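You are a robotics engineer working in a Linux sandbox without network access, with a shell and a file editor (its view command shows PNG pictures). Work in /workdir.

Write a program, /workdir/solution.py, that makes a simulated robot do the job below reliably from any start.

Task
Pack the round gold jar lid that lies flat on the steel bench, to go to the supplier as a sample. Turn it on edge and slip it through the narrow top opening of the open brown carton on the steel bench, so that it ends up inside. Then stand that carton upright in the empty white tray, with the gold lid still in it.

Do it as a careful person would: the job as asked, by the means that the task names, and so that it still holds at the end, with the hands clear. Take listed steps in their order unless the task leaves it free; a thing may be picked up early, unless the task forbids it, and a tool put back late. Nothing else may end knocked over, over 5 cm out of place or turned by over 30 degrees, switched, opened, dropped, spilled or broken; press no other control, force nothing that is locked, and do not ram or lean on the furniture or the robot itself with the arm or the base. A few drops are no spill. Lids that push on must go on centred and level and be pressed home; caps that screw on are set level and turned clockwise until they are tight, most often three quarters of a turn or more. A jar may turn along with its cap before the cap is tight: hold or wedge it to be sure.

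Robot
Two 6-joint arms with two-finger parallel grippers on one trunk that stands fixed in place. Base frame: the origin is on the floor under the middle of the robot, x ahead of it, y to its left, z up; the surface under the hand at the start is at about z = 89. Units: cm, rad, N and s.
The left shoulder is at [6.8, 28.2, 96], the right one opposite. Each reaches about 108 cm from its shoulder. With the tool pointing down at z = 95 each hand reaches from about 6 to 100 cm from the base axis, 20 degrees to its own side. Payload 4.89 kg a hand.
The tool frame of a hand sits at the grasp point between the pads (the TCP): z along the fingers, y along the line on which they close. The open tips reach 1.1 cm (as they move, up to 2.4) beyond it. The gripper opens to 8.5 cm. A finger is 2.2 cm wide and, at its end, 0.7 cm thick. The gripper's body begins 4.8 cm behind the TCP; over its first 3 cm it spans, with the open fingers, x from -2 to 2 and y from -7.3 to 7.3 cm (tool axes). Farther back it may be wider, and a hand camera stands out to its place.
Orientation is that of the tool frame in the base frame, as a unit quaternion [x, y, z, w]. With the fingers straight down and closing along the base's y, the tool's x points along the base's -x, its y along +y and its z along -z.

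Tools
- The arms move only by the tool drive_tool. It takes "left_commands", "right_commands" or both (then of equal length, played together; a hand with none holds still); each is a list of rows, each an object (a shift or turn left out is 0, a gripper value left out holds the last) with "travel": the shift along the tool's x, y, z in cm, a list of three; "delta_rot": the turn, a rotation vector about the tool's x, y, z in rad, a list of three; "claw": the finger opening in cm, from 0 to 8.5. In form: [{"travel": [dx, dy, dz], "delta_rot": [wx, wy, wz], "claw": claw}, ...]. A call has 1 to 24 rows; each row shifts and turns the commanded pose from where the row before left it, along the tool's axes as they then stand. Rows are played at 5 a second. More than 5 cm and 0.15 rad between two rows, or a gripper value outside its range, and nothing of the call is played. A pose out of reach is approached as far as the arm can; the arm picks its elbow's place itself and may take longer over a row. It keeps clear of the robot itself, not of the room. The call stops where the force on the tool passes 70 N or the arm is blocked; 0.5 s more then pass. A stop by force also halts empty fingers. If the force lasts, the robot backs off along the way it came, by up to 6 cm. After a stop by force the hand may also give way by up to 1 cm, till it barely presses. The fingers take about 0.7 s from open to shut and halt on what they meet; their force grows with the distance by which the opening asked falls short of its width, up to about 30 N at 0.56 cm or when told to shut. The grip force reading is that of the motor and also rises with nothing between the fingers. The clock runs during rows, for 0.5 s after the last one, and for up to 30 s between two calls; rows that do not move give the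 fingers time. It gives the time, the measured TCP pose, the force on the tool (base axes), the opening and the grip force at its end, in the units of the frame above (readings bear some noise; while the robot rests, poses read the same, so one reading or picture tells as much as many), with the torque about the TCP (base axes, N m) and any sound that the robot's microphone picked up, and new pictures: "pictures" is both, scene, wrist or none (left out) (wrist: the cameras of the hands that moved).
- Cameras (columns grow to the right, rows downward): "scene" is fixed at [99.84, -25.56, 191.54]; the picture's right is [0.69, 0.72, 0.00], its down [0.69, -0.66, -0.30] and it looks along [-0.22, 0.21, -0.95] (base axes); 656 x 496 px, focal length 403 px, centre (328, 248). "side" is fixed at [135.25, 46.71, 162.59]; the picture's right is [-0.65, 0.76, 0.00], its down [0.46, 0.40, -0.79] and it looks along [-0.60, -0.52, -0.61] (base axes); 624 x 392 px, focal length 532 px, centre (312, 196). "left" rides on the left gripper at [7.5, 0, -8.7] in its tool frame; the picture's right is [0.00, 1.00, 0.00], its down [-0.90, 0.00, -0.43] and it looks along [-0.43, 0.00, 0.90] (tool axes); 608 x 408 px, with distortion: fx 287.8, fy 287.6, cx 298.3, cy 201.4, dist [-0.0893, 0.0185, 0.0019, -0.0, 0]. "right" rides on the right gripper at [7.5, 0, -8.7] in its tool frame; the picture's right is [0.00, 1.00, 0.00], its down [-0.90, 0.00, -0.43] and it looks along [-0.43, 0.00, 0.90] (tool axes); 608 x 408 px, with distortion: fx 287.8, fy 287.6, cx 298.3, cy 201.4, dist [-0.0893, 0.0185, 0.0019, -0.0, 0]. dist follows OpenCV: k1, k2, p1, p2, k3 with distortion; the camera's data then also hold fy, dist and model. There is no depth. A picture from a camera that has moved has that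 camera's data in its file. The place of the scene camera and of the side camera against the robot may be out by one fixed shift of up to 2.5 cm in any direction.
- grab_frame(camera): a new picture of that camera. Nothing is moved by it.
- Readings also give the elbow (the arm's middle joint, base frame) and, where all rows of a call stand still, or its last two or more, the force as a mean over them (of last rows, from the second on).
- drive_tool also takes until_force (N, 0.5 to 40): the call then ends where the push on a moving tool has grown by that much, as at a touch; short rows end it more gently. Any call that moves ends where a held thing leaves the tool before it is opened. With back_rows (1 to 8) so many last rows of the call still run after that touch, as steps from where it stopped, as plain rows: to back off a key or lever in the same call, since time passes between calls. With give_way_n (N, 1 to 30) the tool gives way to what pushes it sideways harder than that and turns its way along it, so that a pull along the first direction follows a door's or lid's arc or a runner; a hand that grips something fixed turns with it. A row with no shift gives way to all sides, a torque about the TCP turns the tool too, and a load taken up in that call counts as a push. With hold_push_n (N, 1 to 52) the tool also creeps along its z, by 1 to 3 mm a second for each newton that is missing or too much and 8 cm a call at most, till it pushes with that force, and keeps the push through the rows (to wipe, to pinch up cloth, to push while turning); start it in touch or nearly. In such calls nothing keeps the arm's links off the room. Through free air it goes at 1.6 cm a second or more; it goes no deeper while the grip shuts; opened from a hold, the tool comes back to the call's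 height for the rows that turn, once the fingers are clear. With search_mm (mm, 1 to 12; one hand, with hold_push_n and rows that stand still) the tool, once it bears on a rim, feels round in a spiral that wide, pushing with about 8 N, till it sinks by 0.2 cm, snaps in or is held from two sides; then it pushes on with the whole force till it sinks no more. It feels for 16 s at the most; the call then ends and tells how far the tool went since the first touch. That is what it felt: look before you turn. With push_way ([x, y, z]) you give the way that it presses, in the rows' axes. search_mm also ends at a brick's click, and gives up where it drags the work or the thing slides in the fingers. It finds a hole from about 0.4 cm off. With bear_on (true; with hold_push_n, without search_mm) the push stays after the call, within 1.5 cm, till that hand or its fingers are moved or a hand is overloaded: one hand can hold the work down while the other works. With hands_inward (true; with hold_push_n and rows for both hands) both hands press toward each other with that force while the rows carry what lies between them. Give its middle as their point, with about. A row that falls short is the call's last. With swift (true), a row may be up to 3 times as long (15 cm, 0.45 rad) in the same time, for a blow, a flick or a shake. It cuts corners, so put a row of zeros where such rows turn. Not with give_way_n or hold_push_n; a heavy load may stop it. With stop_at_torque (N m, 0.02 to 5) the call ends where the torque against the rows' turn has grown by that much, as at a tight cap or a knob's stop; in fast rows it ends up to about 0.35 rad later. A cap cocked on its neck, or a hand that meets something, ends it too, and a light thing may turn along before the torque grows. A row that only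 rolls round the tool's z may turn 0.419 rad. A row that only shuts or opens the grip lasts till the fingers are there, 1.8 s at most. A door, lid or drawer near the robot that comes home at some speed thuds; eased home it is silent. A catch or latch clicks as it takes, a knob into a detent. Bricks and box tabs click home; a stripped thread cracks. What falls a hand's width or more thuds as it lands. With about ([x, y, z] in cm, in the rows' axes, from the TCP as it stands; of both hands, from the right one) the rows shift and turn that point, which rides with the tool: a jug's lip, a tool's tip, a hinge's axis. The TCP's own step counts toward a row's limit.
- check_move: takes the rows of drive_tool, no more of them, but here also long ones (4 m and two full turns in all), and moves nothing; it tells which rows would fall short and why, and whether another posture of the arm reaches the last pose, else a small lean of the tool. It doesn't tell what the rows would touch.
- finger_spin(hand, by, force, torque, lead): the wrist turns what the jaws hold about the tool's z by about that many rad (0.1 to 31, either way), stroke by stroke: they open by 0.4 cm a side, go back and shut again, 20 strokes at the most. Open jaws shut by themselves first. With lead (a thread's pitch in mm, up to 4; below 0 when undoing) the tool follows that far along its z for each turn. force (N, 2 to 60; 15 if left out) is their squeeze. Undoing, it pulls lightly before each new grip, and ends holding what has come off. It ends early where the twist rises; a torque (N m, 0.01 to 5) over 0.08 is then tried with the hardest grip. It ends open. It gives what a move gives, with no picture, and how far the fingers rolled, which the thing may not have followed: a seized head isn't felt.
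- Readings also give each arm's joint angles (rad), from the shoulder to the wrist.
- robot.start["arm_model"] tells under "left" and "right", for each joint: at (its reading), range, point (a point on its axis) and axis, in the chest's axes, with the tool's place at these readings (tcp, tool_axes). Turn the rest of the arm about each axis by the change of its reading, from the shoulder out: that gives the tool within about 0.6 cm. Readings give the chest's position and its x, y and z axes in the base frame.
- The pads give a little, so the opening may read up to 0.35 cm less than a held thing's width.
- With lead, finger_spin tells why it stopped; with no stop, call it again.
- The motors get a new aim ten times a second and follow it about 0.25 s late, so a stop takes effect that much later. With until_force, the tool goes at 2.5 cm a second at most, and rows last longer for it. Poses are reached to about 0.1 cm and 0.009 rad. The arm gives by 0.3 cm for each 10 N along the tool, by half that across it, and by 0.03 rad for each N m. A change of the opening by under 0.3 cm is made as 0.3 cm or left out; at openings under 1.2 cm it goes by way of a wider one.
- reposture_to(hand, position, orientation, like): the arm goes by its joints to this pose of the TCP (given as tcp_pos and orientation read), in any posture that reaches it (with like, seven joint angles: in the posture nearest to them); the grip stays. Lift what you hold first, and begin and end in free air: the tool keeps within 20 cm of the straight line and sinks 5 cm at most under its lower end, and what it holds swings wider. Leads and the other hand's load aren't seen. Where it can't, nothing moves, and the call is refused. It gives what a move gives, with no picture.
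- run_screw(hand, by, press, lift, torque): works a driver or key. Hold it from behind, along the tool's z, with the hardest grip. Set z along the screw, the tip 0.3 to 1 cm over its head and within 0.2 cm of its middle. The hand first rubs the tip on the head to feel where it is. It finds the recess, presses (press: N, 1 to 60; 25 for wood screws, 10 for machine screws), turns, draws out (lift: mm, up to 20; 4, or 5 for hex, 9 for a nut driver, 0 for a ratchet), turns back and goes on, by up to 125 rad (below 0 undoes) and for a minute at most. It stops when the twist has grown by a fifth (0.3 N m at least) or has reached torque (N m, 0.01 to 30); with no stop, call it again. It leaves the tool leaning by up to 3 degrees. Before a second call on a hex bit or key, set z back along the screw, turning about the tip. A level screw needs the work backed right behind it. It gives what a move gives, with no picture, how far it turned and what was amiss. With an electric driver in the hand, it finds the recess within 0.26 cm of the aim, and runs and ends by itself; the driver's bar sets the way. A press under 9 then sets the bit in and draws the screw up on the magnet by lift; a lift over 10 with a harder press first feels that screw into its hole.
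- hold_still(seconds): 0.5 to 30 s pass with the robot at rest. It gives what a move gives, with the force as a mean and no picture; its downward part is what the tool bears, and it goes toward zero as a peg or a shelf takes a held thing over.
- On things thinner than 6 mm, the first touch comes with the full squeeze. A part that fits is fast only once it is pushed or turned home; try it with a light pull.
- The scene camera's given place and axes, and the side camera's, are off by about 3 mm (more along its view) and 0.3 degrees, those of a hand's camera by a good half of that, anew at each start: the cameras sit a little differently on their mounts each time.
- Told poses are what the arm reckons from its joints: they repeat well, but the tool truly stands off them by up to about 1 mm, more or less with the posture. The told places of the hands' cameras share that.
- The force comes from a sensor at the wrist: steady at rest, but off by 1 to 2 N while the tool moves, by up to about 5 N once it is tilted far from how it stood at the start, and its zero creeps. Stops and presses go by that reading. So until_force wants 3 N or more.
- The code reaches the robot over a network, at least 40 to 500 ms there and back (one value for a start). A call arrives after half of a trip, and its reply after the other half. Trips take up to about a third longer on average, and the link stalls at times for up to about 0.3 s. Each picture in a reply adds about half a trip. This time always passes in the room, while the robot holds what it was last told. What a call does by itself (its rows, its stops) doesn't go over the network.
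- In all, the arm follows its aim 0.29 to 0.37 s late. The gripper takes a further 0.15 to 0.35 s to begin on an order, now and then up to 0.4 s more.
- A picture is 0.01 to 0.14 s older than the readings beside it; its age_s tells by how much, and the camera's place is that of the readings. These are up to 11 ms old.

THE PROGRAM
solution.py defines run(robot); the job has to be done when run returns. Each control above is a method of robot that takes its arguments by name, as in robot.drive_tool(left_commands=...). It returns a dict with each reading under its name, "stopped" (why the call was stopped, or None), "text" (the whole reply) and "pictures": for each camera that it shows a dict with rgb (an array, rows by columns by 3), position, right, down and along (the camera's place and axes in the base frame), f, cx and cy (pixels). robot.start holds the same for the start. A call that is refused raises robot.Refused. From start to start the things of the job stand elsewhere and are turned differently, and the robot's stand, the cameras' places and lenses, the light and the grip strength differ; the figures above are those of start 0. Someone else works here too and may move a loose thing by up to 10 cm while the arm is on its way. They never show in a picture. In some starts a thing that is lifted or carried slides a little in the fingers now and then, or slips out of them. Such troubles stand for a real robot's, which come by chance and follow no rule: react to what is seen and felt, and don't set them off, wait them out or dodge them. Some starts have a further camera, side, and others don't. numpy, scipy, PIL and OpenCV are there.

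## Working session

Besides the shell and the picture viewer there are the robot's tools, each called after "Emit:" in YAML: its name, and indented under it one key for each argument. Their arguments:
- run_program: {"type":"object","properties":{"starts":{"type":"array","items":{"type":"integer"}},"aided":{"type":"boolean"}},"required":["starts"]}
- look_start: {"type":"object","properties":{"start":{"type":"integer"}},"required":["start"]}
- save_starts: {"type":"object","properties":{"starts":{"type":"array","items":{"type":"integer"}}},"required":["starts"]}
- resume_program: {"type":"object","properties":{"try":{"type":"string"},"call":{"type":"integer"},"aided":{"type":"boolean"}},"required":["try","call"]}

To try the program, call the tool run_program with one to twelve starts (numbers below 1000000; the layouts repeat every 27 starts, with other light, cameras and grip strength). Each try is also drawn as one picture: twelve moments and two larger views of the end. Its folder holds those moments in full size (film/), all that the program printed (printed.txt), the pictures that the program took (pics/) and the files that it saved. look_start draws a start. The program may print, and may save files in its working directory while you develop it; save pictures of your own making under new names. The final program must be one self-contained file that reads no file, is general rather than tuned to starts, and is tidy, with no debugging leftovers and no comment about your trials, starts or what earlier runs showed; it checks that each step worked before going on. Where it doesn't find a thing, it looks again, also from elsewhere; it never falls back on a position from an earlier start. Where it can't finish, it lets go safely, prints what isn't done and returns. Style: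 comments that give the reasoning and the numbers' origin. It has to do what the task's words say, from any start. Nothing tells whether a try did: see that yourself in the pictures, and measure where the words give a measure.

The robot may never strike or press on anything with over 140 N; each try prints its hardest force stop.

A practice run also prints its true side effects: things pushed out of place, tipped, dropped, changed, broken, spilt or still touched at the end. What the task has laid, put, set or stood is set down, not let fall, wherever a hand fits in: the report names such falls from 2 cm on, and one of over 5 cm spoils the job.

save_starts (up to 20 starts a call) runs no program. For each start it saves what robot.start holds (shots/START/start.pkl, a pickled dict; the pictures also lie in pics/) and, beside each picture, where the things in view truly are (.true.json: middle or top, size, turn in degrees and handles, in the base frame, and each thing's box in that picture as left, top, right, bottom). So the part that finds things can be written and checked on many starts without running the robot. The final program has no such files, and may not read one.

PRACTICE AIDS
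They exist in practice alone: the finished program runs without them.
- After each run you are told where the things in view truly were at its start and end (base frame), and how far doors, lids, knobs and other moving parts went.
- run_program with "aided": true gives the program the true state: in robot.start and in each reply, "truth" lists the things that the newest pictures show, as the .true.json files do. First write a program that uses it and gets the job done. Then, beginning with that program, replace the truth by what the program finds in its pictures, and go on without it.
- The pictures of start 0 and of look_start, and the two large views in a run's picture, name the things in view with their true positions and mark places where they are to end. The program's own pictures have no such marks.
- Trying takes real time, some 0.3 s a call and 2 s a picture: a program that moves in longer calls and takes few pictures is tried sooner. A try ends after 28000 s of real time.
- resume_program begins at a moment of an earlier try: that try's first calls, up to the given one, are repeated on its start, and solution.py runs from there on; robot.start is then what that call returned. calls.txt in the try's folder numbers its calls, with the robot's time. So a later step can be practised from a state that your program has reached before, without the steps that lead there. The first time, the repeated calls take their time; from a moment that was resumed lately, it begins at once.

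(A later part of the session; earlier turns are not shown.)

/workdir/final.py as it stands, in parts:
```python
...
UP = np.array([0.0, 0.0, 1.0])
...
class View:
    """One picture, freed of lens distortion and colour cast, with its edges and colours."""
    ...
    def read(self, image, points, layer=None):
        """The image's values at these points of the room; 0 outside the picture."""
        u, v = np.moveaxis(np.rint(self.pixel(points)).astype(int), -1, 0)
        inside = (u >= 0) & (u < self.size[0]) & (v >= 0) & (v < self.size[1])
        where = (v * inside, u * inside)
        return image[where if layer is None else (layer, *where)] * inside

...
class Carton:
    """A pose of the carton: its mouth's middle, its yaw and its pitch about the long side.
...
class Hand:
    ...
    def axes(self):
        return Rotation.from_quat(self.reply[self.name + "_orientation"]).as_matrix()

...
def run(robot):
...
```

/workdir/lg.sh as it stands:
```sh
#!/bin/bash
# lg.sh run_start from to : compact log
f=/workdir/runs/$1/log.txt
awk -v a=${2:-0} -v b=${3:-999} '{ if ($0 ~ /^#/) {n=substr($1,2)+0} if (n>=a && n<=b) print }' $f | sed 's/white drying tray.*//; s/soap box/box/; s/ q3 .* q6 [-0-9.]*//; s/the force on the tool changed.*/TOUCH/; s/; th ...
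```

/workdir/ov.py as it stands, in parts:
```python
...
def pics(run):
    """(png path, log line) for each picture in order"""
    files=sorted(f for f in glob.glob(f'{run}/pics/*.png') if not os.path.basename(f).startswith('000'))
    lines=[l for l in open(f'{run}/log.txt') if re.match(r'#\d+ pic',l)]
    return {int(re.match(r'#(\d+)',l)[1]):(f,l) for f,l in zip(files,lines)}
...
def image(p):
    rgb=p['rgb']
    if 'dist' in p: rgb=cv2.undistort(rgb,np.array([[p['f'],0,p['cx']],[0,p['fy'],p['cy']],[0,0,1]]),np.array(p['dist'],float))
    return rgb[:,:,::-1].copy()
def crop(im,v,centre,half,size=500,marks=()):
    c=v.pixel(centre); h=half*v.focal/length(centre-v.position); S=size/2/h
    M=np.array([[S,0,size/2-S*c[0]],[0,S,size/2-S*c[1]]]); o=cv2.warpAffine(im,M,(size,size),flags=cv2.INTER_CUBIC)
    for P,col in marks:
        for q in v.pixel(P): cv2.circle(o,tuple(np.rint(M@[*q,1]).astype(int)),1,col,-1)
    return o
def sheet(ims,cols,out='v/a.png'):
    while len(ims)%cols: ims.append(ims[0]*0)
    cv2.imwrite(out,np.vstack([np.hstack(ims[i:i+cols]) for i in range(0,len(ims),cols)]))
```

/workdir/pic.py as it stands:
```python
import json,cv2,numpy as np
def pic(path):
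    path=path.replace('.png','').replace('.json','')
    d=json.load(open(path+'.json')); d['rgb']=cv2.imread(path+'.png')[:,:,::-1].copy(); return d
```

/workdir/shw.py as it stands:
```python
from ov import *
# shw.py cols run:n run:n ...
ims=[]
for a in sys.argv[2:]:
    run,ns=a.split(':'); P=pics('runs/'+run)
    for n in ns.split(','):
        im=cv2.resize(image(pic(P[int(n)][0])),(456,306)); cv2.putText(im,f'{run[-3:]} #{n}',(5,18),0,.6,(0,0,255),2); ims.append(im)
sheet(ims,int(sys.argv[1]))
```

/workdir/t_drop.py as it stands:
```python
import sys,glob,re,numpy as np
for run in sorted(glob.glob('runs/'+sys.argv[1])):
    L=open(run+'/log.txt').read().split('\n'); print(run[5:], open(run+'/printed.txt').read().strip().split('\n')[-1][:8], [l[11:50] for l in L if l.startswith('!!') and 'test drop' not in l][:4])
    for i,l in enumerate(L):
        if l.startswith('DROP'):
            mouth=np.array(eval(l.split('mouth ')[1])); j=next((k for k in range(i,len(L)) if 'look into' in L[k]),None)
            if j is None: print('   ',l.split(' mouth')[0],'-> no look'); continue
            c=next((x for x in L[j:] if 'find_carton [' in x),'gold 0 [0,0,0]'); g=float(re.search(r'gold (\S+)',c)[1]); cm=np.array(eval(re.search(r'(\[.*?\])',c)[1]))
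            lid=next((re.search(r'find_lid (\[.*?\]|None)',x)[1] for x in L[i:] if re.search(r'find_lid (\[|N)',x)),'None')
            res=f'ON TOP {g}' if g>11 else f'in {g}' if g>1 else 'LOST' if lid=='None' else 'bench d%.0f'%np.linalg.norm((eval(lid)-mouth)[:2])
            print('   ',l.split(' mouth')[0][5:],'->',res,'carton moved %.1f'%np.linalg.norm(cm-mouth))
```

Emit:
run_program:
  starts: [1,2,5,8,9,10,12,15,19,20,22,323]

```text
start 1: the program ran to its end; ended at 102 s after 61 calls; force stops 0; side effects: none; picture: runs/022_start1/film.png
truly, at the start (base frame, cm): lid middle [70.0, 21.9, 89.7], turned -90.0 degrees; box top [53.8, 11.5, 89.4], turned 84.0 degrees; soap box middle [53.8, 11.5, 94.0], turned 84.0 degrees; white drying tray top [84.5, -10.8, 89.4], turned -86.0 degrees; soap box flap middle [50.3, 11.9, 100.7], turned to 135.0 degrees (shut 0.0, open 135.0); batch card middle [64.0, -31.0, 89.0], turned -87.0 degrees
truly, at the end (base frame, cm): lid middle [83.5, -14.6, 92.2], turned 58.0 degrees; box top [84.1, -14.2, 89.8], turned 65.0 degrees; soap box middle [84.1, -14.2, 94.4], turned 65.0 degrees; white drying tray top [84.5, -10.8, 89.4], turned -86.0 degrees; batch card middle [64.0, -31.0, 89.0], turned -87.0 degrees
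truly, parts that move: soap box flap turns from 0 (shut) to 135 (open) degrees: 135 at the start, 135 to 135.6 on the way, 135.6 at the end; eleventh wire peg turns from 0 (shut) to 360 (open) degrees: -0 at the start, -0 to -0 on the way, -0 at the end; tenth wire peg turns from 0 (shut) to 360 (open) degrees: -0 at the start, -0 to -0 on the way, -0 at the end; soap cutter handle turns from 0 (shut) to 74 (open) degrees: 74 at the start, 74 to 74 on the way, 74 at the end; ninth wire peg turns from 0 (shut) to 360 (open) degrees: 0 at the start, 0 to 0 on the way, 0 at the end; eighth wire peg turns from 0 (shut) to 360 (open) degrees: -0 at the start, -0 to -0 on the way, -0 at the end; sixth wire peg turns from 0 (shut) to 360 (open) degrees: 0 at the start, 0 to 0 on the way, 0 at the end
Setback: test drop
Done: the lid is in the carton, which stands in the tray.

start 2: the program ran to its end; ended at 147 s after 79 calls; force stops 0; side effects: none; picture: runs/022_start2/film.png
truly, at the start (base frame, cm): lid middle [61.7, 15.0, 89.7], turned -90.0 degrees; box top [59.1, 1.7, 89.4], turned 94.0 degrees; soap box middle [59.1, 1.7, 94.0], turned 94.0 degrees; white drying tray top [82.7, -34.9, 89.4], turned -95.0 degrees; soap box flap middle [55.6, 1.4, 100.7], turned to 135.0 degrees (shut 0.0, open 135.0); batch card middle [59.0, -41.0, 89.0], turned -87.0 degrees; drying tray middle [82.7, -34.9, 90.1], turned -95.0 degrees
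truly, at the end (base frame, cm): lid middle [82.5, -36.2, 92.2], turned -114.0 degrees; box top [82.9, -35.3, 89.8], turned 55.0 degrees; soap box middle [82.9, -35.3, 94.4], turned 55.0 degrees; white drying tray top [82.7, -34.9, 89.4], turned -95.0 degrees; soap box flap middle [80.0, -33.3, 101.1], turned to 135.0 degrees (shut 0.0, open 135.0); batch card middle [59.0, -41.0, 89.0], turned -87.0 degrees; soap cutter handle middle [91.5, 45.0, 104.9], turned to 74.0 degrees (shut 0.0, open 74.0)
truly, parts that move: soap box flap turns from 0 (shut) to 135 (open) degrees: 135 at the start, 135 to 135 on the way, 135 at the end; soap cutter handle turns from 0 (shut) to 74 (open) degrees: 74 at the start, 74 to 74 on the way, 74 at the end; eleventh wire peg turns from 0 (shut) to 360 (open) degrees: -0 at the start, -0 to -0 on the way, -0 at the end; tenth wire peg turns from 0 (shut) to 360 (open) degrees: -0 at the start, -0 to -0 on the way, -0 at the end; ninth wire peg turns from 0 (shut) to 360 (open) degrees: 0 at the start, 0 to 0 on the way, 0 at the end; eighth wire peg turns from 0 (shut) to 360 (open) degrees: -0 at the start, -0 to -0 on the way, -0 at the end; seventh wire peg turns from 0 (shut) to 360 (open) degrees: -0 at the start, -0 to -0 on the way, -0 at the end; sixth wire peg turns from 0 (shut) to 360 (open) degrees: 0 at the start, 0 to 0 on the way, 0 at the end
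Setback: test drop
Setback: things are not where they should be to carry the carton
Done: the lid is in the carton, which stands in the tray.

start 5: the program ran to its end; ended at 139 s after 62 calls; force stops 0; side effects: none; picture: runs/022_start5/film.png
truly, at the start (base frame, cm): lid middle [70.0, 27.3, 89.7], turned -90.0 degrees; box top [63.3, 7.8, 89.4], turned 20.0 degrees; soap box middle [63.3, 7.8, 94.0], turned 20.0 degrees; white drying tray top [89.7, -22.7, 89.4], turned 174.0 degrees; soap box flap middle [62.1, 11.1, 100.7], turned to 135.0 degrees (shut 0.0, open 135.0); batch card middle [64.0, -36.0, 89.0], turned -87.0 degrees; drying tray middle [89.7, -22.7, 90.1], turned 174.0 degrees
truly, at the end (base frame, cm): lid middle [85.6, -22.9, 92.2], turned -163.0 degrees; box top [86.4, -22.9, 89.8], turned 18.0 degrees; soap box middle [86.4, -22.9, 94.4], turned 18.0 degrees; white drying tray top [89.7, -22.7, 89.4], turned 173.0 degrees; batch card middle [64.0, -36.0, 89.0], turned -87.0 degrees
truly, parts that move: soap box flap turns from 0 (shut) to 135 (open) degrees: 135 at the start, 135 to 135.3 on the way, 135.3 at the end; soap cutter handle turns from 0 (shut) to 74 (open) degrees: 74 at the start, 74 to 74 on the way, 74 at the end
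Setback: test drop
Done: the lid is in the carton, which stands in the tray.

start 8: the program ran to its end; ended at 180 s after 94 calls; force stops 0; side effects: none; picture: runs/022_start8/film.png
truly, at the start (base frame, cm): lid middle [65.0, 25.8, 89.7], turned -90.0 degrees; box top [48.6, 1.9, 89.4], turned 101.0 degrees; soap box middle [48.6, 1.9, 94.0], turned 101.0 degrees; white drying tray top [73.0, -6.6, 89.4], turned 141.0 degrees; soap box flap middle [45.2, 1.2, 100.7], turned to 135.0 degrees (shut 0.0, open 135.0); drying tray middle [73.0, -6.6, 90.1], turned 141.0 degrees; batch card middle [59.0, -36.0, 89.0], turned -87.0 degrees
truly, at the end (base frame, cm): lid middle [70.5, -5.6, 92.2], turned -106.0 degrees; box top [70.5, -4.6, 89.8], turned 80.0 degrees; soap box middle [70.5, -4.6, 94.4], turned 80.0 degrees; white drying tray top [73.0, -6.6, 89.4], turned 141.0 degrees; batch card middle [59.0, -36.0, 89.0], turned -87.0 degrees; soap cutter handle middle [91.4, 50.0, 104.9], turned to 74.0 degrees (shut 0.0, open 74.0)
truly, parts that move: soap box flap turns from 0 (shut) to 135 (open) degrees: 135 at the start, 135 to 135.5 on the way, 135.5 at the end; soap cutter handle turns from 0 (shut) to 74 (open) degrees: 74 at the start, 74 to 74 on the way, 74 at the end; eleventh wire peg turns from 0 (shut) to 360 (open) degrees: -0 at the start, -0 to -0 on the way, -0 at the end; ninth wire peg turns from 0 (shut) to 360 (open) degrees: 0 at the start, 0 to 0 on the way, 0 at the end; sixth wire peg turns from 0 (shut) to 360 (open) degrees: 0 at the start, 0 to 0 on the way, 0 at the end; fifth wire peg turns from 0 (shut) to 360 (open) degrees: 0 at the start, 0 to 0 on the way, 0 at the end
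Setback: test drop
Setback: test drop
Done: the lid is in the carton, which stands in the tray.

start 9: the program ran to its end; ended at 107 s after 59 calls; force stops 0; side effects: none; picture: runs/022_start9/film.png
truly, at the start (base frame, cm): lid middle [72.8, 25.0, 89.7], turned -90.0 degrees; box top [71.2, -5.6, 89.4], turned 135.0 degrees; soap box middle [71.2, -5.6, 94.0], turned 135.0 degrees; white drying tray top [100.4, -31.2, 89.4], turned 0.0 degrees; soap box flap middle [68.7, -8.0, 100.7], turned to 135.0 degrees (shut 0.0, open 135.0); batch card middle [64.0, -31.0, 89.0], turned -87.0 degrees
truly, at the end (base frame, cm): lid middle [93.3, -32.4, 92.2], turned 42.0 degrees; soap box middle [93.5, -31.4, 94.4], turned -141.0 degrees; white drying tray top [100.4, -31.2, 89.4], turned 0.0 degrees; batch card middle [64.0, -31.0, 89.0], turned -87.0 degrees
truly, parts that move: soap box flap turns from 0 (shut) to 135 (open) degrees: 135 at the start, 135 to 135.4 on the way, 135.4 at the end; soap cutter handle turns from 0 (shut) to 74 (open) degrees: 74 at the start, 74 to 74 on the way, 74 at the end; eleventh wire peg turns from 0 (shut) to 360 (open) degrees: -0 at the start, -0 to -0 on the way, -0 at the end; ninth wire peg turns from 0 (shut) to 360 (open) degrees: 0 at the start, 0 to 0 on the way, 0 at the end; sixth wire peg turns from 0 (shut) to 360 (open) degrees: 0 at the start, 0 to 0 on the way, 0 at the end; fifth wire peg turns from 0 (shut) to 360 (open) degrees: 0 at the start, 0 to 0 on the way, 0 at the end
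Setback: test drop
Done: the lid is in the carton, which stands in the tray.

start 10: the program ran to its end; ended at 642 s after 373 calls; force stops 0; side effects: box tipped; mica/cap on the floor; picture: runs/022_start10/film.png
truly, at the start (base frame, cm): lid middle [78.7, 20.0, 89.7], turned -90.0 degrees; box top [56.9, 5.7, 89.4], turned 122.0 degrees; soap box middle [56.9, 5.7, 94.0], turned 122.0 degrees; white drying tray top [99.6, -20.9, 89.4], turned -9.0 degrees; soap box flap middle [53.9, 3.9, 100.7], turned to 135.0 degrees (shut 0.0, open 135.0); batch card middle [69.0, -36.0, 89.0], turned -87.0 degrees
truly, at the end (base frame, cm): lid middle [33.2, -6.5, 0.7], turned 44.0 degrees; box top [57.4, 43.5, 1.9], turned 47.0 degrees; soap box middle [60.8, 40.3, 1.9], turned 47.0 degrees; white drying tray top [99.6, -20.9, 89.4], turned -9.0 degrees; batch card middle [69.0, -36.0, 89.0], turned -87.0 degrees
truly, parts that move: soap box flap turns from 0 (shut) to 135 (open) degrees: 135 at the start, 135 to 170 on the way, 170 at the end; eleventh wire peg turns from 0 (shut) to 360 (open) degrees: -0 at the start, -0 to -0 on the way, -0 at the end; tenth wire peg turns from 0 (shut) to 360 (open) degrees: -0 at the start, -0 to -0 on the way, -0 at the end; soap cutter handle turns from 0 (shut) to 74 (open) degrees: 74 at the start, 74 to 74 on the way, 74 at the end; ninth wire peg turns from 0 (shut) to 360 (open) degrees: 0 at the start, 0 to 0 on the way, 0 at the end; eighth wire peg turns from 0 (shut) to 360 (open) degrees: -0 at the start, -0 to -0 on the way, -0 at the end; seventh wire peg turns from 0 (shut) to 360 (open) degrees: -0 at the start, -0 to -0 on the way, -0 at the end; sixth wire peg turns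 from 0 (shut) to 360 (open) degrees: 0 at the start, 0 to 0 on the way, 0 at the end
Setback: test drop
Setback: test drop
Setback: no upright carton is to be seen
Setback: no upright carton is to be seen
Setback: no upright carton is to be seen
Setback: no upright carton is to be seen
Setback: no upright carton is to be seen
Setback: no upright carton is to be seen
Setback: no upright carton is to be seen
Setback: no upright carton is to be seen
Setback: no upright carton is to be seen
Setback: no upright carton is to be seen
Setback: no upright carton is to be seen
Setback: no upright carton is to be seen
Not done: the lid is not in the carton, and the carton does not stand in the tray.

start 12: the program ran to its end; ended at 152 s after 92 calls; force stops 0; side effects: none; picture: runs/022_start12/film.png
truly, at the start (base frame, cm): lid middle [75.0, 20.4, 89.7], turned -90.0 degrees; box top [58.4, -14.9, 89.4], turned 87.0 degrees; soap box middle [58.4, -14.9, 94.0], turned 87.0 degrees; white drying tray top [82.4, -4.5, 89.4], turned 12.0 degrees; soap box flap middle [54.9, -14.7, 100.7], turned to 135.0 degrees (shut 0.0, open 135.0); batch card middle [69.0, -41.0, 89.0], turned -87.0 degrees; drying tray middle [82.4, -4.5, 90.1], turned 12.0 degrees
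truly, at the end (base frame, cm): lid middle [79.1, -5.3, 92.2], turned 46.0 degrees; box top [79.3, -5.5, 89.8], turned 47.0 degrees; soap box middle [79.3, -5.5, 94.4], turned 47.0 degrees; white drying tray top [82.4, -4.5, 89.4], turned 12.0 degrees; batch card middle [69.0, -41.0, 89.0], turned -87.0 degrees
truly, parts that move: soap box flap turns from 0 (shut) to 135 (open) degrees: 135 at the start, 135 to 135 on the way, 135 at the end; soap cutter handle turns from 0 (shut) to 74 (open) degrees: 74 at the start, 74 to 74 on the way, 74 at the end; eleventh wire peg turns from 0 (shut) to 360 (open) degrees: -0 at the start, -0 to -0 on the way, -0 at the end; tenth wire peg turns from 0 (shut) to 360 (open) degrees: -0 at the start, -0 to -0 on the way, -0 at the end; ninth wire peg turns from 0 (shut) to 360 (open) degrees: 0 at the start, 0 to 0 on the way, 0 at the end; eighth wire peg turns from 0 (shut) to 360 (open) degrees: -0 at the start, -0 to -0 on the way, -0 at the end; seventh wire peg turns from 0 (shut) to 360 (open) degrees: -0 at the start, -0 to -0 on the way, -0 at the end; sixth wire peg turns from 0 (shut) to 360 (open) degrees: 0 at the start, 0 to 0 on the way, 0 at the end
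Setback: the lid is not between the fingers
Setback: test drop
Done: the lid is in the carton, which stands in the tray.

start 15: the program ran to its end; ended at 129 s after 62 calls; force stops 0; side effects: none; picture: runs/022_start15/film.png
truly, at the start (base frame, cm): lid middle [73.0, 20.0, 89.7], turned -90.0 degrees; box top [74.3, 3.0, 89.4], turned -98.0 degrees; soap box middle [74.3, 3.0, 94.0], turned -98.0 degrees; white drying tray top [86.3, -24.8, 89.4], turned 68.0 degrees; batch card middle [64.0, -36.0, 89.0], turned -87.0 degrees; soap box flap middle [77.7, 2.5, 100.7], turned to 135.0 degrees (shut 0.0, open 135.0); drying tray middle [86.3, -24.8, 90.1], turned 68.0 degrees
truly, at the end (base frame, cm): lid middle [86.0, -26.2, 92.2], turned 83.0 degrees; box top [86.0, -25.4, 89.8], turned -97.0 degrees; soap box middle [86.0, -25.4, 94.4], turned -97.0 degrees; white drying tray top [86.3, -24.8, 89.4], turned 68.0 degrees; batch card middle [64.0, -36.0, 89.0], turned -87.0 degrees
truly, parts that move: soap box flap turns from 0 (shut) to 135 (open) degrees: 135 at the start, 135 to 135 on the way, 135 at the end; soap cutter handle turns from 0 (shut) to 74 (open) degrees: 74 at the start, 74 to 74 on the way, 74 at the end
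Setback: test drop
Done: the lid is in the carton, which stands in the tray.

start 19: the program ran to its end; ended at 120 s after 59 calls; force stops 0; side effects: none; picture: runs/022_start19/film.png
truly, at the start (base frame, cm): lid middle [70.0, 18.5, 89.7], turned -90.0 degrees; box top [50.7, -15.4, 89.4], turned 132.0 degrees; soap box middle [50.7, -15.4, 94.0], turned 132.0 degrees; white drying tray top [77.3, -6.9, 89.4], turned -44.0 degrees; soap box flap middle [48.1, -17.7, 100.7], turned to 135.0 degrees (shut 0.0, open 135.0); batch card middle [64.0, -41.0, 89.0], turned -87.0 degrees; drying tray middle [77.3, -6.9, 90.1], turned -44.0 degrees
truly, at the end (base frame, cm): lid middle [77.6, -7.0, 92.2], turned -65.0 degrees; box top [77.1, -6.9, 89.8], turned 133.0 degrees; soap box middle [77.1, -6.9, 94.4], turned 133.0 degrees; white drying tray top [77.3, -6.9, 89.4], turned -44.0 degrees; batch card middle [64.0, -41.0, 89.0], turned -87.0 degrees
truly, parts that move: soap box flap turns from 0 (shut) to 135 (open) degrees: 135 at the start, 135 to 135.1 on the way, 135.1 at the end; soap cutter handle turns from 0 (shut) to 74 (open) degrees: 74 at the start, 74 to 74 on the way, 74 at the end; eleventh wire peg turns from 0 (shut) to 360 (open) degrees: -0 at the start, -0 to -0 on the way, -0 at the end; tenth wire peg turns from 0 (shut) to 360 (open) degrees: -0 at the start, -0 to -0 on the way, -0 at the end; ninth wire peg turns from 0 (shut) to 360 (open) degrees: 0 at the start, 0 to 0 on the way, 0 at the end; eighth wire peg turns from 0 (shut) to 360 (open) degrees: -0 at the start, -0 to -0 on the way, -0 at the end; seventh wire peg turns from 0 (shut) to 360 (open) degrees: -0 at the start, -0 to -0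 on the way, -0 at the end
Setback: test drop
Done: the lid is in the carton, which stands in the tray.

start 20: the program ran to its end; ended at 101 s after 59 calls; force stops 0; side effects: none; picture: runs/022_start20/film.png
truly, at the start (base frame, cm): lid middle [70.0, 29.6, 89.7], turned -90.0 degrees; box top [52.9, -0.7, 89.4], turned -157.0 degrees; soap box middle [52.9, -0.7, 94.0], turned -157.0 degrees; white drying tray top [87.6, -21.8, 89.4], turned 52.0 degrees; soap box flap middle [54.3, -3.9, 100.7], turned to 135.0 degrees (shut 0.0, open 135.0); batch card middle [64.0, -31.0, 89.0], turned -87.0 degrees
truly, at the end (base frame, cm): box top [85.3, -24.4, 89.8], turned -157.0 degrees; soap box middle [85.3, -24.4, 94.4], turned -157.0 degrees; white drying tray top [87.6, -21.8, 89.4], turned 52.0 degrees; batch card middle [64.0, -31.0, 89.0], turned -87.0 degrees
truly, parts that move: soap box flap turns from 0 (shut) to 135 (open) degrees: 135 at the start, 135 to 135 on the way, 135 at the end; soap cutter handle turns from 0 (shut) to 74 (open) degrees: 74 at the start, 74 to 74 on the way, 74 at the end; eleventh wire peg turns from 0 (shut) to 360 (open) degrees: -0 at the start, -0 to -0 on the way, -0 at the end; tenth wire peg turns from 0 (shut) to 360 (open) degrees: -0 at the start, -0 to -0 on the way, -0 at the end; fifth wire peg turns from 0 (shut) to 360 (open) degrees: 0 at the start, 0 to 0 on the way, 0 at the end
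Setback: test drop
Done: the lid is in the carton, which stands in the tray.

start 22: the program ran to its end; ended at 539 s after 240 calls; force stops 0; side effects: none; picture: runs/022_start22/film.png
truly, at the start (base frame, cm): lid middle [61.8, 20.0, 89.7], turned -90.0 degrees; box top [54.9, 1.5, 89.4], turned 163.0 degrees; soap box middle [54.9, 1.5, 94.0], turned 163.0 degrees; white drying tray top [78.8, -30.8, 89.4], turned -98.0 degrees; soap box flap middle [53.9, -1.8, 100.7], turned to 135.0 degrees (shut 0.0, open 135.0); batch card middle [59.0, -36.0, 89.0], turned -87.0 degrees; drying tray middle [78.8, -30.8, 90.1], turned -98.0 degrees; eleventh wire peg middle [99.1, 35.1, 113.8], turned to -0.0 degrees (shut 0.0, open 360.0); soap cutter handle middle [91.5, 50.0, 104.9], turned to 74.0 degrees (shut 0.0, open 74.0)
truly, at the end (base frame, cm): lid middle [55.0, 4.9, 91.4], turned 163.0 degrees; box top [59.9, -4.9, 89.4], turned 164.0 degrees; soap box middle [59.9, -4.9, 94.0], turned 164.0 degrees; white drying tray top [78.8, -30.8, 89.4], turned -98.0 degrees; batch card middle [59.0, -36.0, 89.0], turned -87.0 degrees; soap cutter handle middle [91.5, 50.0, 104.9], turned to 74.0 degrees (shut 0.0, open 74.0)
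truly, parts that move: soap box flap turns from 0 (shut) to 135 (open) degrees: 135 at the start, 135 to 135 on the way, 135 at the end; eleventh wire peg turns from 0 (shut) to 360 (open) degrees: -0 at the start, -0 to -0 on the way, -0 at the end; soap cutter handle turns from 0 (shut) to 74 (open) degrees: 74 at the start, 74 to 74 on the way, 74 at the end; tenth wire peg turns from 0 (shut) to 360 (open) degrees: -0 at the start, -0 to -0 on the way, -0 at the end; ninth wire peg turns from 0 (shut) to 360 (open) degrees: 0 at the start, 0 to 0 on the way, 0 at the end
Setback: test drop
Setback: test drop
Setback: things are not where they should be to take the lid
Setback: things are not where they should be to take the lid
Setback: things are not where they should be to take the lid
Setback: things are not where they should be to take the lid
Setback: the left hand did not arrive: out of reach
Setback: things are not where they should be to take the lid
Setback: things are not where they should be to take the lid
Setback: things are not where they should be to take the lid
Setback: things are not where they should be to take the lid
Setback: things are not where they should be to take the lid
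Setback: things are not where they should be to take the lid
Setback: things are not where they should be to take the lid
Not done: the lid is not in the carton, and the carton does not stand in the tray.

start 323: the program ran to its end; ended at 339 s after 159 calls; force stops 0; side effects: none; picture: runs/022_start323/film.png
truly, at the start (base frame, cm): lid middle [74.3, 15.0, 89.7], turned -90.0 degrees; box top [67.9, -15.6, 89.4], turned 138.0 degrees; soap box middle [67.9, -15.6, 94.0], turned 138.0 degrees; white drying tray top [98.5, -38.0, 89.4], turned -89.0 degrees; soap box flap middle [65.6, -18.2, 100.7], turned to 135.0 degrees (shut 0.0, open 135.0); batch card middle [64.0, -41.0, 89.0], turned -87.0 degrees
truly, at the end (base frame, cm): box top [98.3, -41.5, 89.8], turned -144.0 degrees; soap box middle [98.3, -41.5, 94.4], turned -144.0 degrees; white drying tray top [98.5, -38.0, 89.4], turned -89.0 degrees; batch card middle [64.0, -41.0, 89.0], turned -87.0 degrees
truly, parts that move: soap box flap turns from 0 (shut) to 135 (open) degrees: 135 at the start, 135 to 135.2 on the way, 135.2 at the end; eleventh wire peg turns from 0 (shut) to 360 (open) degrees: -0 at the start, -0 to -0 on the way, -0 at the end; tenth wire peg turns from 0 (shut) to 360 (open) degrees: -0 at the start, -0 to -0 on the way, -0 at the end; soap cutter handle turns from 0 (shut) to 74 (open) degrees: 74 at the start, 74 to 74 on the way, 74 at the end; ninth wire peg turns from 0 (shut) to 360 (open) degrees: 0 at the start, 0 to 0 on the way, 0 at the end; eighth wire peg turns from 0 (shut) to 360 (open) degrees: -0 at the start, -0 to -0 on the way, -0 at the end
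Setback: the carton has been moved
Setback: the carton has been moved
Setback: the carton has been moved
Setback: the carton has been moved
Setback: the carton has been moved
Setback: test drop
Done: the lid is in the carton, which stands in the tray.
```

```bash
cd /workdir && python3 t_drop.py '022*' | cut -c1-150; n=$(grep -n DROP runs/022_start10/log.txt | tail -1 | cut -d: -f1); sed -n "$((n-8)),$((n+22))p" runs/022_start10/log.txt | grep -v find_tray | sed 's/ q3 .* q6 [-0-9.]*//; s/ [0-9.]*s$//' | cut -c1-150
```

```text
022_start1 Done: th []
    along 0.7 across 0.3 h 3.6 tilt -56 -> in 3.8 carton moved 0.4
022_start10 Not done ['no upright carton is to be seen', 'no upright carton is to be seen', 'no upright carton is to be seen', 'no upright carton is t
    along 0.6 across 1.5 h 3.6 tilt -21 -> ON TOP 20.1 carton moved 0.1
    DROP along 2.3 across 1.5 h 3.6 tilt -50 -> no look
022_start12 Done: th ['the lid is not between the fingers']
    along -0.2 across 0.4 h 7.0 tilt -36 -> in 4.0 carton moved 0.4
022_start15 Done: th []
    along 0.3 across -1.4 h 7.0 tilt 62 -> in 4.3 carton moved 0.2
022_start19 Done: th []
    along 0.2 across -0.7 h 3.6 tilt 48 -> in 3.9 carton moved 0.2
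022_start2 Done: th ['things are not where they should be to ']
    along 0.9 across -1.4 h 7.0 tilt -46 -> in 3.0 carton moved 0.4
022_start20 Done: th []
    along -2.0 across 0.3 h 3.6 tilt -20 -> in 3.8 carton moved 0.1
022_start22 Not done ['things are not where they should be to ', 'things are not where they should be to ', 'things are not where they should be to ',
    along 0.6 across -1.3 h 3.6 tilt -59 -> bench d11 carton moved 0.6
    along 1.2 across 0.4 h 3.6 tilt 42 -> LOST carton moved 0.3
022_start323 Done: th ['the carton has been moved', 'the carton has been moved', 'the carton has been moved', 'the carton has been moved']
    along -2.7 across 0.9 h 7.0 tilt -48 -> in 4.6 carton moved 0.8
022_start5 Done: th []
    along -2.6 across 0.4 h 3.6 tilt -59 -> in 4.1 carton moved 0.1
022_start8 Done: th []
    along 1.8 across 0.9 h 7.0 tilt 30 -> bench d9 carton moved 0.2
    along 1.4 across 0.2 h 3.6 tilt -44 -> in 5.9 carton moved 0.3
022_start9 Done: th []
    along 1.3 across -1.2 h 7.0 tilt -36 -> in 3.7 carton moved 0.4
#74 t146.7 left n3 p[69.8, 8.47, 91.47] o4.64 g42.1 F[1.6, -0.1, -0.2]   
#75 t148.2 left n3 p[69.93, 8.42, 96.39] o4.64 g42.4 F[0.7, -0.4, 0.5]   
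>> test drop 2 ('left', 'side 1.0', 'pitch 0.0', 'ease 3.5')
#76 t153.5 left n22 p[56.91, 5.85, 104.99] o4.64 g42.0 F[1.3, 0.4, 0.5]   
#77 pic left
    find_held_lid [-0.04, 0.03, 0.32] up -2
    find_carton [56.75, 5.65, 99.0] y122 f0.32 gold 25.3 
#78 t156.6 left n7 p[54.03, 6.67, 104.74] o4.64 g42.1 F[0.9, 1.1, 3.3]   
DROP along 2.3 across 1.5 h 3.6 tilt -50 mouth [56.8, 5.6, 99.0]
#79 t158.6 left n3 p[54.03, 6.67, 104.72] o6.05 g0.1 F[1.1, 1.4, 3.5] thud, thud, thud  
#80 t160.1 left n3 p[54.06, 6.67, 109.83] o6.05 g0.0 F[0.8, 2.6, 4.6]   
!! SETBACK test drop
#81 pic scene
    find_carton None
#82 pic right
    find_carton None
#83 pic left
    find_carton None
#84 pic side
    find_carton None
#85 t164.7 left n10 p[53.82, 44.99, 127.87] o6.05 g0.1 F[1.2, 0.7, 1.5]   
#86 pic scene
#87 pic right
#88 pic left
#89 pic side
    find_carton None
    find_carton None
    find_carton None
    find_carton None
```

```bash
cd /workdir && ./lg.sh 022_start10 24 58 | grep -v 'find_tray\|pic' | cut -c1-120; python3 shw.py 3 022_start10:77,81,83
```

```text
#24 t47.1 left n3 p[78.98, 18.53, 92.44] o5.68 g0.1 F[0.7, 0.6, 1.6]   
#25 t49.1 left n6 p[78.75, 19.89, 91.57] o5.72 g0.1 F[1.4, 0.5, 0.7]   
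    find_lid_on_edge [78.77, 19.8, 89.0] shift 0.10 true 
#27 t50.6 left n1 p[78.72, 19.8, 91.43] o5.68 g0.1 F[0.3, -0.2, 0.4]   
#28 t53.0 left n3 p[78.72, 19.8, 91.44] o4.69 g42.3 F[0.5, -0.1, 0.8]   
#29 t54.4 left n3 p[78.83, 19.8, 96.37] o4.69 g42.1 F[1.2, 0.0, 0.0]   
>> test drop 2 ('left', 'side 1.0', 'pitch 0.0', 'ease 3.5')
#30 t58.9 left n18 p[56.85, 5.79, 104.92] o4.69 g42.0 F[1.2, 0.6, 0.3]   
    find_held_lid [-0.18, 0.04, 0.25] up -1
    find_carton [56.8, 5.68, 99.0] y122 f0.63 gold 24.7 
#32 t61.0 left n3 p[55.02, 5.23, 104.86] o4.69 g42.1 F[0.9, 0.9, 1.3]   
DROP along 0.6 across 1.5 h 3.6 tilt -21 mouth [56.8, 5.7, 99.0]
#33 t62.6 left n3 p[54.93, 5.25, 104.87] o6.05 g0.1 F[0.7, 0.8, 1.3]   
#34 t64.0 left n3 p[54.98, 5.17, 109.83] o6.05 g0.1 F[0.4, 1.5, 1.5]   
!! SETBACK test drop
    find_carton [56.3, 5.88, 99.0] y122 f0.44 gold 16.7 
#36 t67.8 left n10 p[53.88, 44.97, 127.95] o6.05 g0.0 F[0.5, 0.4, 0.2]   
    find_carton [56.45, 5.7, 99.0] y123 f0.49 gold 19.5 
    find_lid [57.7, 26.8, 89.0] 
>> look into the carton 90 ('left', 'ease 3.5')
#41 t76.4 left n11 p[55.17, -0.08, 108.18] o8.51 g0.0 F[0.7, 0.5, 0.9]   
    find_carton [56.85, 5.82, 99.0] y122 f0.60 gold 20.1 
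>> shift the lid 4 ('left', 'goal [65.9, 4.9, 91.7, 0.6, -0.4]', 'yaw 0.6', 'pitch -0.35', 'ease 3.5')
#43 t81.2 left n7 p[53.9, 4.78, 110.67] o6.05 g0.1 F[0.8, 0.4, -0.8]   
    find_carton [56.93, 5.77, 99.0] y122 f0.58 gold 20.3 
#45 t83.3 left n3 p[53.57, 4.35, 104.35] o6.05 g0.0 F[0.9, -0.3, -0.7]   
    find_carton [57.03, 5.8, 99.0] y122 f0.54 gold 20.6 
#47 t86.2 left n6 p[53.49, 3.9, 101.69] o6.05 g0.0 F[0.4, -0.8, -0.4]   
#48 t88.8 left n3 p[53.49, 3.91, 101.7] o4.69 g42.4 F[0.2, -0.6, -0.4]   
#49 t90.4 left n4 p[53.4, 4.09, 106.44] o4.69 g42.7 F[0.8, -0.5, -1.6]   
>> carry the lid 1 ('left',)
#50 t93.6 left n11 p[65.97, 4.88, 96.51] o4.69 g42.2 F[0.0, 0.3, -1.2]   
#51 t98.2 left n20 p[66.0, 4.92, 91.71] o4.69 g41.2 F[0.5, -0.5, 0.4]  stopped in row 19 (left hand): TOUCH
#52 t100.0 left n3 p[66.0, 4.92, 91.71] o6.07 g0.0 F[0.7, -0.8, -0.4]   
#53 t101.8 left n5 p[65.88, 4.84, 100.68] o6.07 g0.1 F[0.2, 0.3, -0.8]   
>> look into the carton 87 ('left', 'ease 3.5')
#54 t104.4 left n7 p[51.11, 4.15, 108.25] o8.51 g0.0 F[1.2, 0.1, 1.1]   
    find_carton [56.88, 5.8, 99.0] y121 f0.49 gold 0.0 
>> take the lid 38 ('left', 'yaw 3.9', 'foot [69.8, 8.5, 89.0]', 'turn 1.4', 'pitch 0.0', 'ease 3.2')
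#56 t112.8 left n24 p[64.79, 6.97, 108.25] o7.04 g0.1 F[0.7, 0.6, 0.6]   
#57 t117.4 left n19 p[69.09, 7.79, 99.17] o7.04 g0.1 F[0.4, 0.1, -2.4]   
    find_lid [65.8, 4.83, 89.0] 
```

View /workdir/v/a.png

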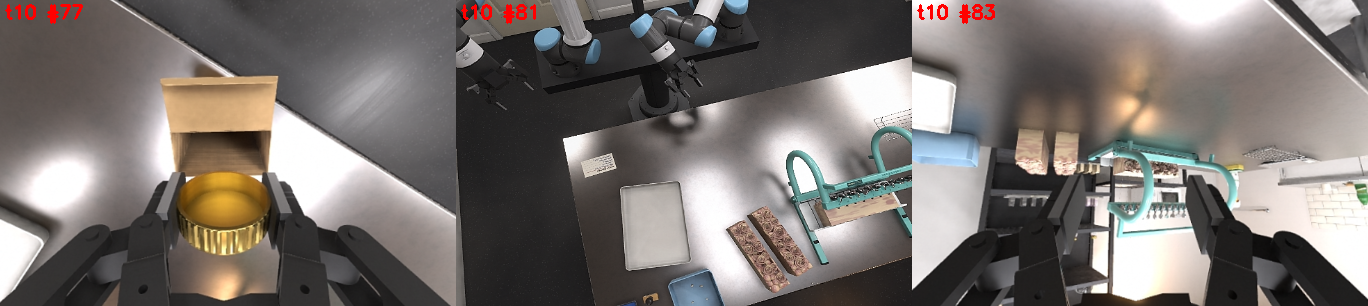

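```bash
cd /workdir && python3 - <<'EOF'
from ov import *
P=pics('runs/022_start10'); ims=[]
for n in (31,77):
    p=pic(P[n][0]); v=View(p); c=Carton([56.85,5.75,99,np.radians(122),0])
    ims.append(crop(image(p),v,c.mouth,8,520,[(c.EDGE@c.axes.T+c.mouth,(0,0,255))]))
sheet(ims,2)
EOF
./lg.sh 022_start10 58 76 | grep -v 'find_tray\|pic' | cut -c1-120 | grep -i 'carton\|#7[3-6]'; grep -n '^7[5-9] \|^80 ' runs/022_start10/calls.txt
```

```text
    find_carton [56.53, 5.75, 99.0] y123 f0.50 gold 0.0 
#73 t144.1 left n1 p[69.81, 8.47, 91.48] o5.68 g0.1 F[2.0, 0.2, -0.1]   
#74 t146.7 left n3 p[69.8, 8.47, 91.47] o4.64 g42.1 F[1.6, -0.1, -0.2]   
#75 t148.2 left n3 p[69.93, 8.42, 96.39] o4.64 g42.4 F[0.7, -0.4, 0.5]   
#76 t153.5 left n22 p[56.91, 5.85, 104.99] o4.64 g42.0 F[1.3, 0.4, 0.5]   
75:75 148.2 s drive_tool
76:76 153.5 s drive_tool
77:77 153.7 s grab_frame
78:78 156.6 s drive_tool
79:79 158.6 s drive_tool
80:80 160.1 s drive_tool
```

View /workdir/v/a.png

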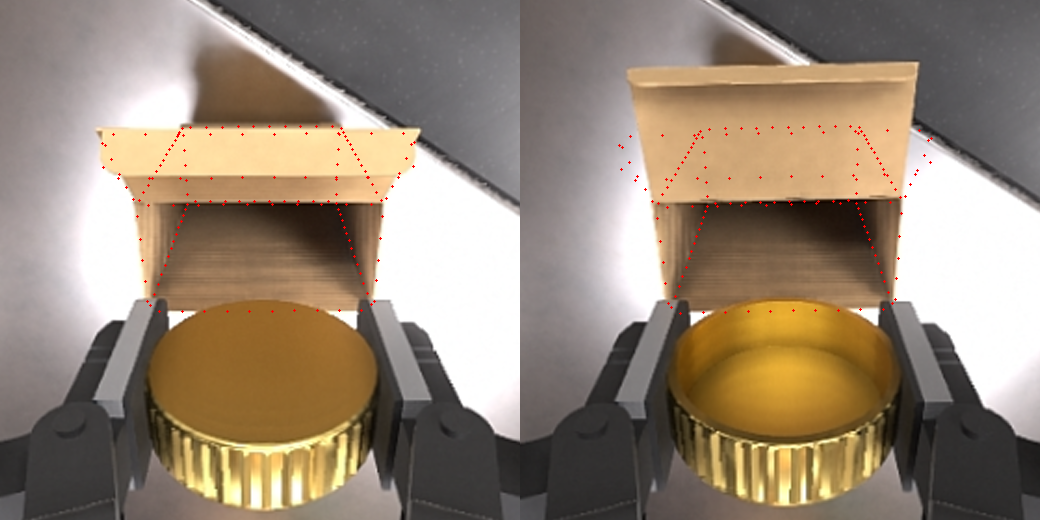

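```bash
cd /workdir && ./lg.sh 022_start323 7 52 | grep -v 'find_tray' | grep 'find_\|>>\|!!' | cut -c1-110 | head -28; echo; n=$(grep -n 'SETBACK things' runs/022_start2/log.txt | head -1 | cut -d: -f1); sed -n "$((n-13)),$((n))p" runs/022_start2/log.txt | sed 's/ q3 .* q6 [-0-9.]*//; s/ [0-9.]*s$//' | cut -c1-120; echo; n=$(grep -n DROP runs/022_start22/log.txt | tail -1 | cut -d: -f1); sed -n "$((n)),$((n+50))p" runs/022_start22/log.txt | grep 'pic\|find_lid\|>>\|!!' | cut -c1-70 | paste -sd' ' | sed 's/  */ /g'
```

```text
    find_carton [68.17, -15.84, 99.0] y138 f0.63 gold 0.0 
>> shift the lid 88 ('left', 'goal [74.0, 8.0, 91.4, 8.2, 0.0]', 'yaw 8.2', 'pitch 0.0', 'ease 3.5')
    find_lid [74.15, 14.8, 89.0] 
    find_lid [74.25, 14.8, 89.0] 
>> carry the lid 1 ('left',)
>> look into the carton 66 ('right', 'ease 3.5')
    find_carton [68.19, -15.84, 99.0] y138 f0.60 gold 0.0 
>> take the lid 10 ('right', 'yaw 2.1', 'foot [76.4, 3.7, 89.0]', 'turn 0.0', 'pitch 0.0', 'ease 2.4')
    find_lid [73.7, 8.05, 89.0] 
    find_lid [73.7, 8.1, 89.0] 
    find_carton [64.24, -18.52, 99.0] y-48 f0.27 gold 0.0 
!! SETBACK the carton has been moved
    find_carton [64.46, -18.82, 99.0] y-44 f0.31 gold 0.0 
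    find_carton [67.03, -16.11, 99.0] y139 f0.51 gold 0.0 
    find_lid [73.7, 7.2, 89.0] 
>> look into the carton 67 ('right', 'ease 3.5')
    find_carton [68.25, -15.76, 99.0] y138 f0.64 gold 0.0 
>> take the lid 10 ('right', 'yaw 2.1', 'foot [76.2, 3.8, 89.0]', 'turn 0.0', 'pitch 0.0', 'ease 2.6')
    find_lid [73.65, 8.1, 89.0] 
    find_lid [73.7, 8.1, 89.0] 
    find_carton [64.31, -18.53, 99.0] y-49 f0.28 gold 0.0 
!! SETBACK the carton has been moved
    find_carton [64.44, -18.83, 99.0] y-45 f0.33 gold 0.0 

#43 t80.1 right n13 p[60.19, 7.69, 108.35] o8.51 g0.0 F[-0.3, -0.1, 0.2]   
#44 pic right
    find_carton [59.42, 1.63, 99.0] y95 f0.40 gold 3.0 
>> carry the carton 38 ('right', 'side -1.0', 'lean 0.0', 'goal [83.1, -32.3, 97.0, -0.6, 0.0]', 'ease 3.5')
#45 t86.4 right n16 p[59.49, 1.68, 104.08] o8.51 g0.1 F[-0.1, -0.2, 0.5]   
#46 pic right
    find_carton None
#47 pic scene
    find_carton None
#48 pic right
    find_carton None
#49 pic left
    find_carton [58.94, 1.51, 99.0] y94 f0.44 gold 0.0 
!! SETBACK things are not where they should be to carry the carton

!! SETBACK test drop #70 pic scene #72 pic scene #73 pic right #74 pic left #75 pic side find_lid None 0.4s >> look into the carton 92 ('right', 'ease 3.5') #77 pic right #79 pic scene #80 pic right #81 pic left #82 pic side find_lid [55.05, 4.55, 89.0] 0.5s >> carry the carton 12 ('left', 'side -1.0', 'lean 0.0', 'goal [59.8, #84 pic left >> carry the carton 12 ('left', 'side -1.0', 'lean 0.0', 'goal [59.8, #86 pic left #88 pic left #93 pic scene >> look into the carton 86 ('left', 'ease 3.5') #98 pic left
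```

```bash
cd /workdir && python3 - <<'EOF'
from ov import *
ims=[]
def add(run,n,c,half=11,marks=True):
    P=pics('runs/'+run); p=pic(P[n][0]); v=View(p)
    im=crop(image(p),v,c.mouth-3*UP,half,340,[(c.EDGE@c.axes.T+c.mouth,(0,0,255))] if marks else [])
    cv2.putText(im,f'{run[4:]} #{n}',(5,18),0,.6,(0,255,0),2); ims.append(im)
L=open('runs/022_start323/log.txt').read().split('\n'); i=next(i for i,l in enumerate(L) if 'has been moved' in l); n=int(L[i-2].split()[0][1:]); print(L[i-2])
add('022_start323',n,Carton([64.24,-18.52,99,np.radians(-48),0]))
c=Carton([59.1,1.7,99,np.radians(94),0])
add('022_start2',44,c,8); add('022_start2',46,c,8); add('022_start2',47,c)
c=Carton([54.9,1.5,99,np.radians(163),0])
for n in (72,77,82,98): add('022_start22',n,c,11,False)
sheet(ims,4)
EOF
```

```text
#30 pic scene
```

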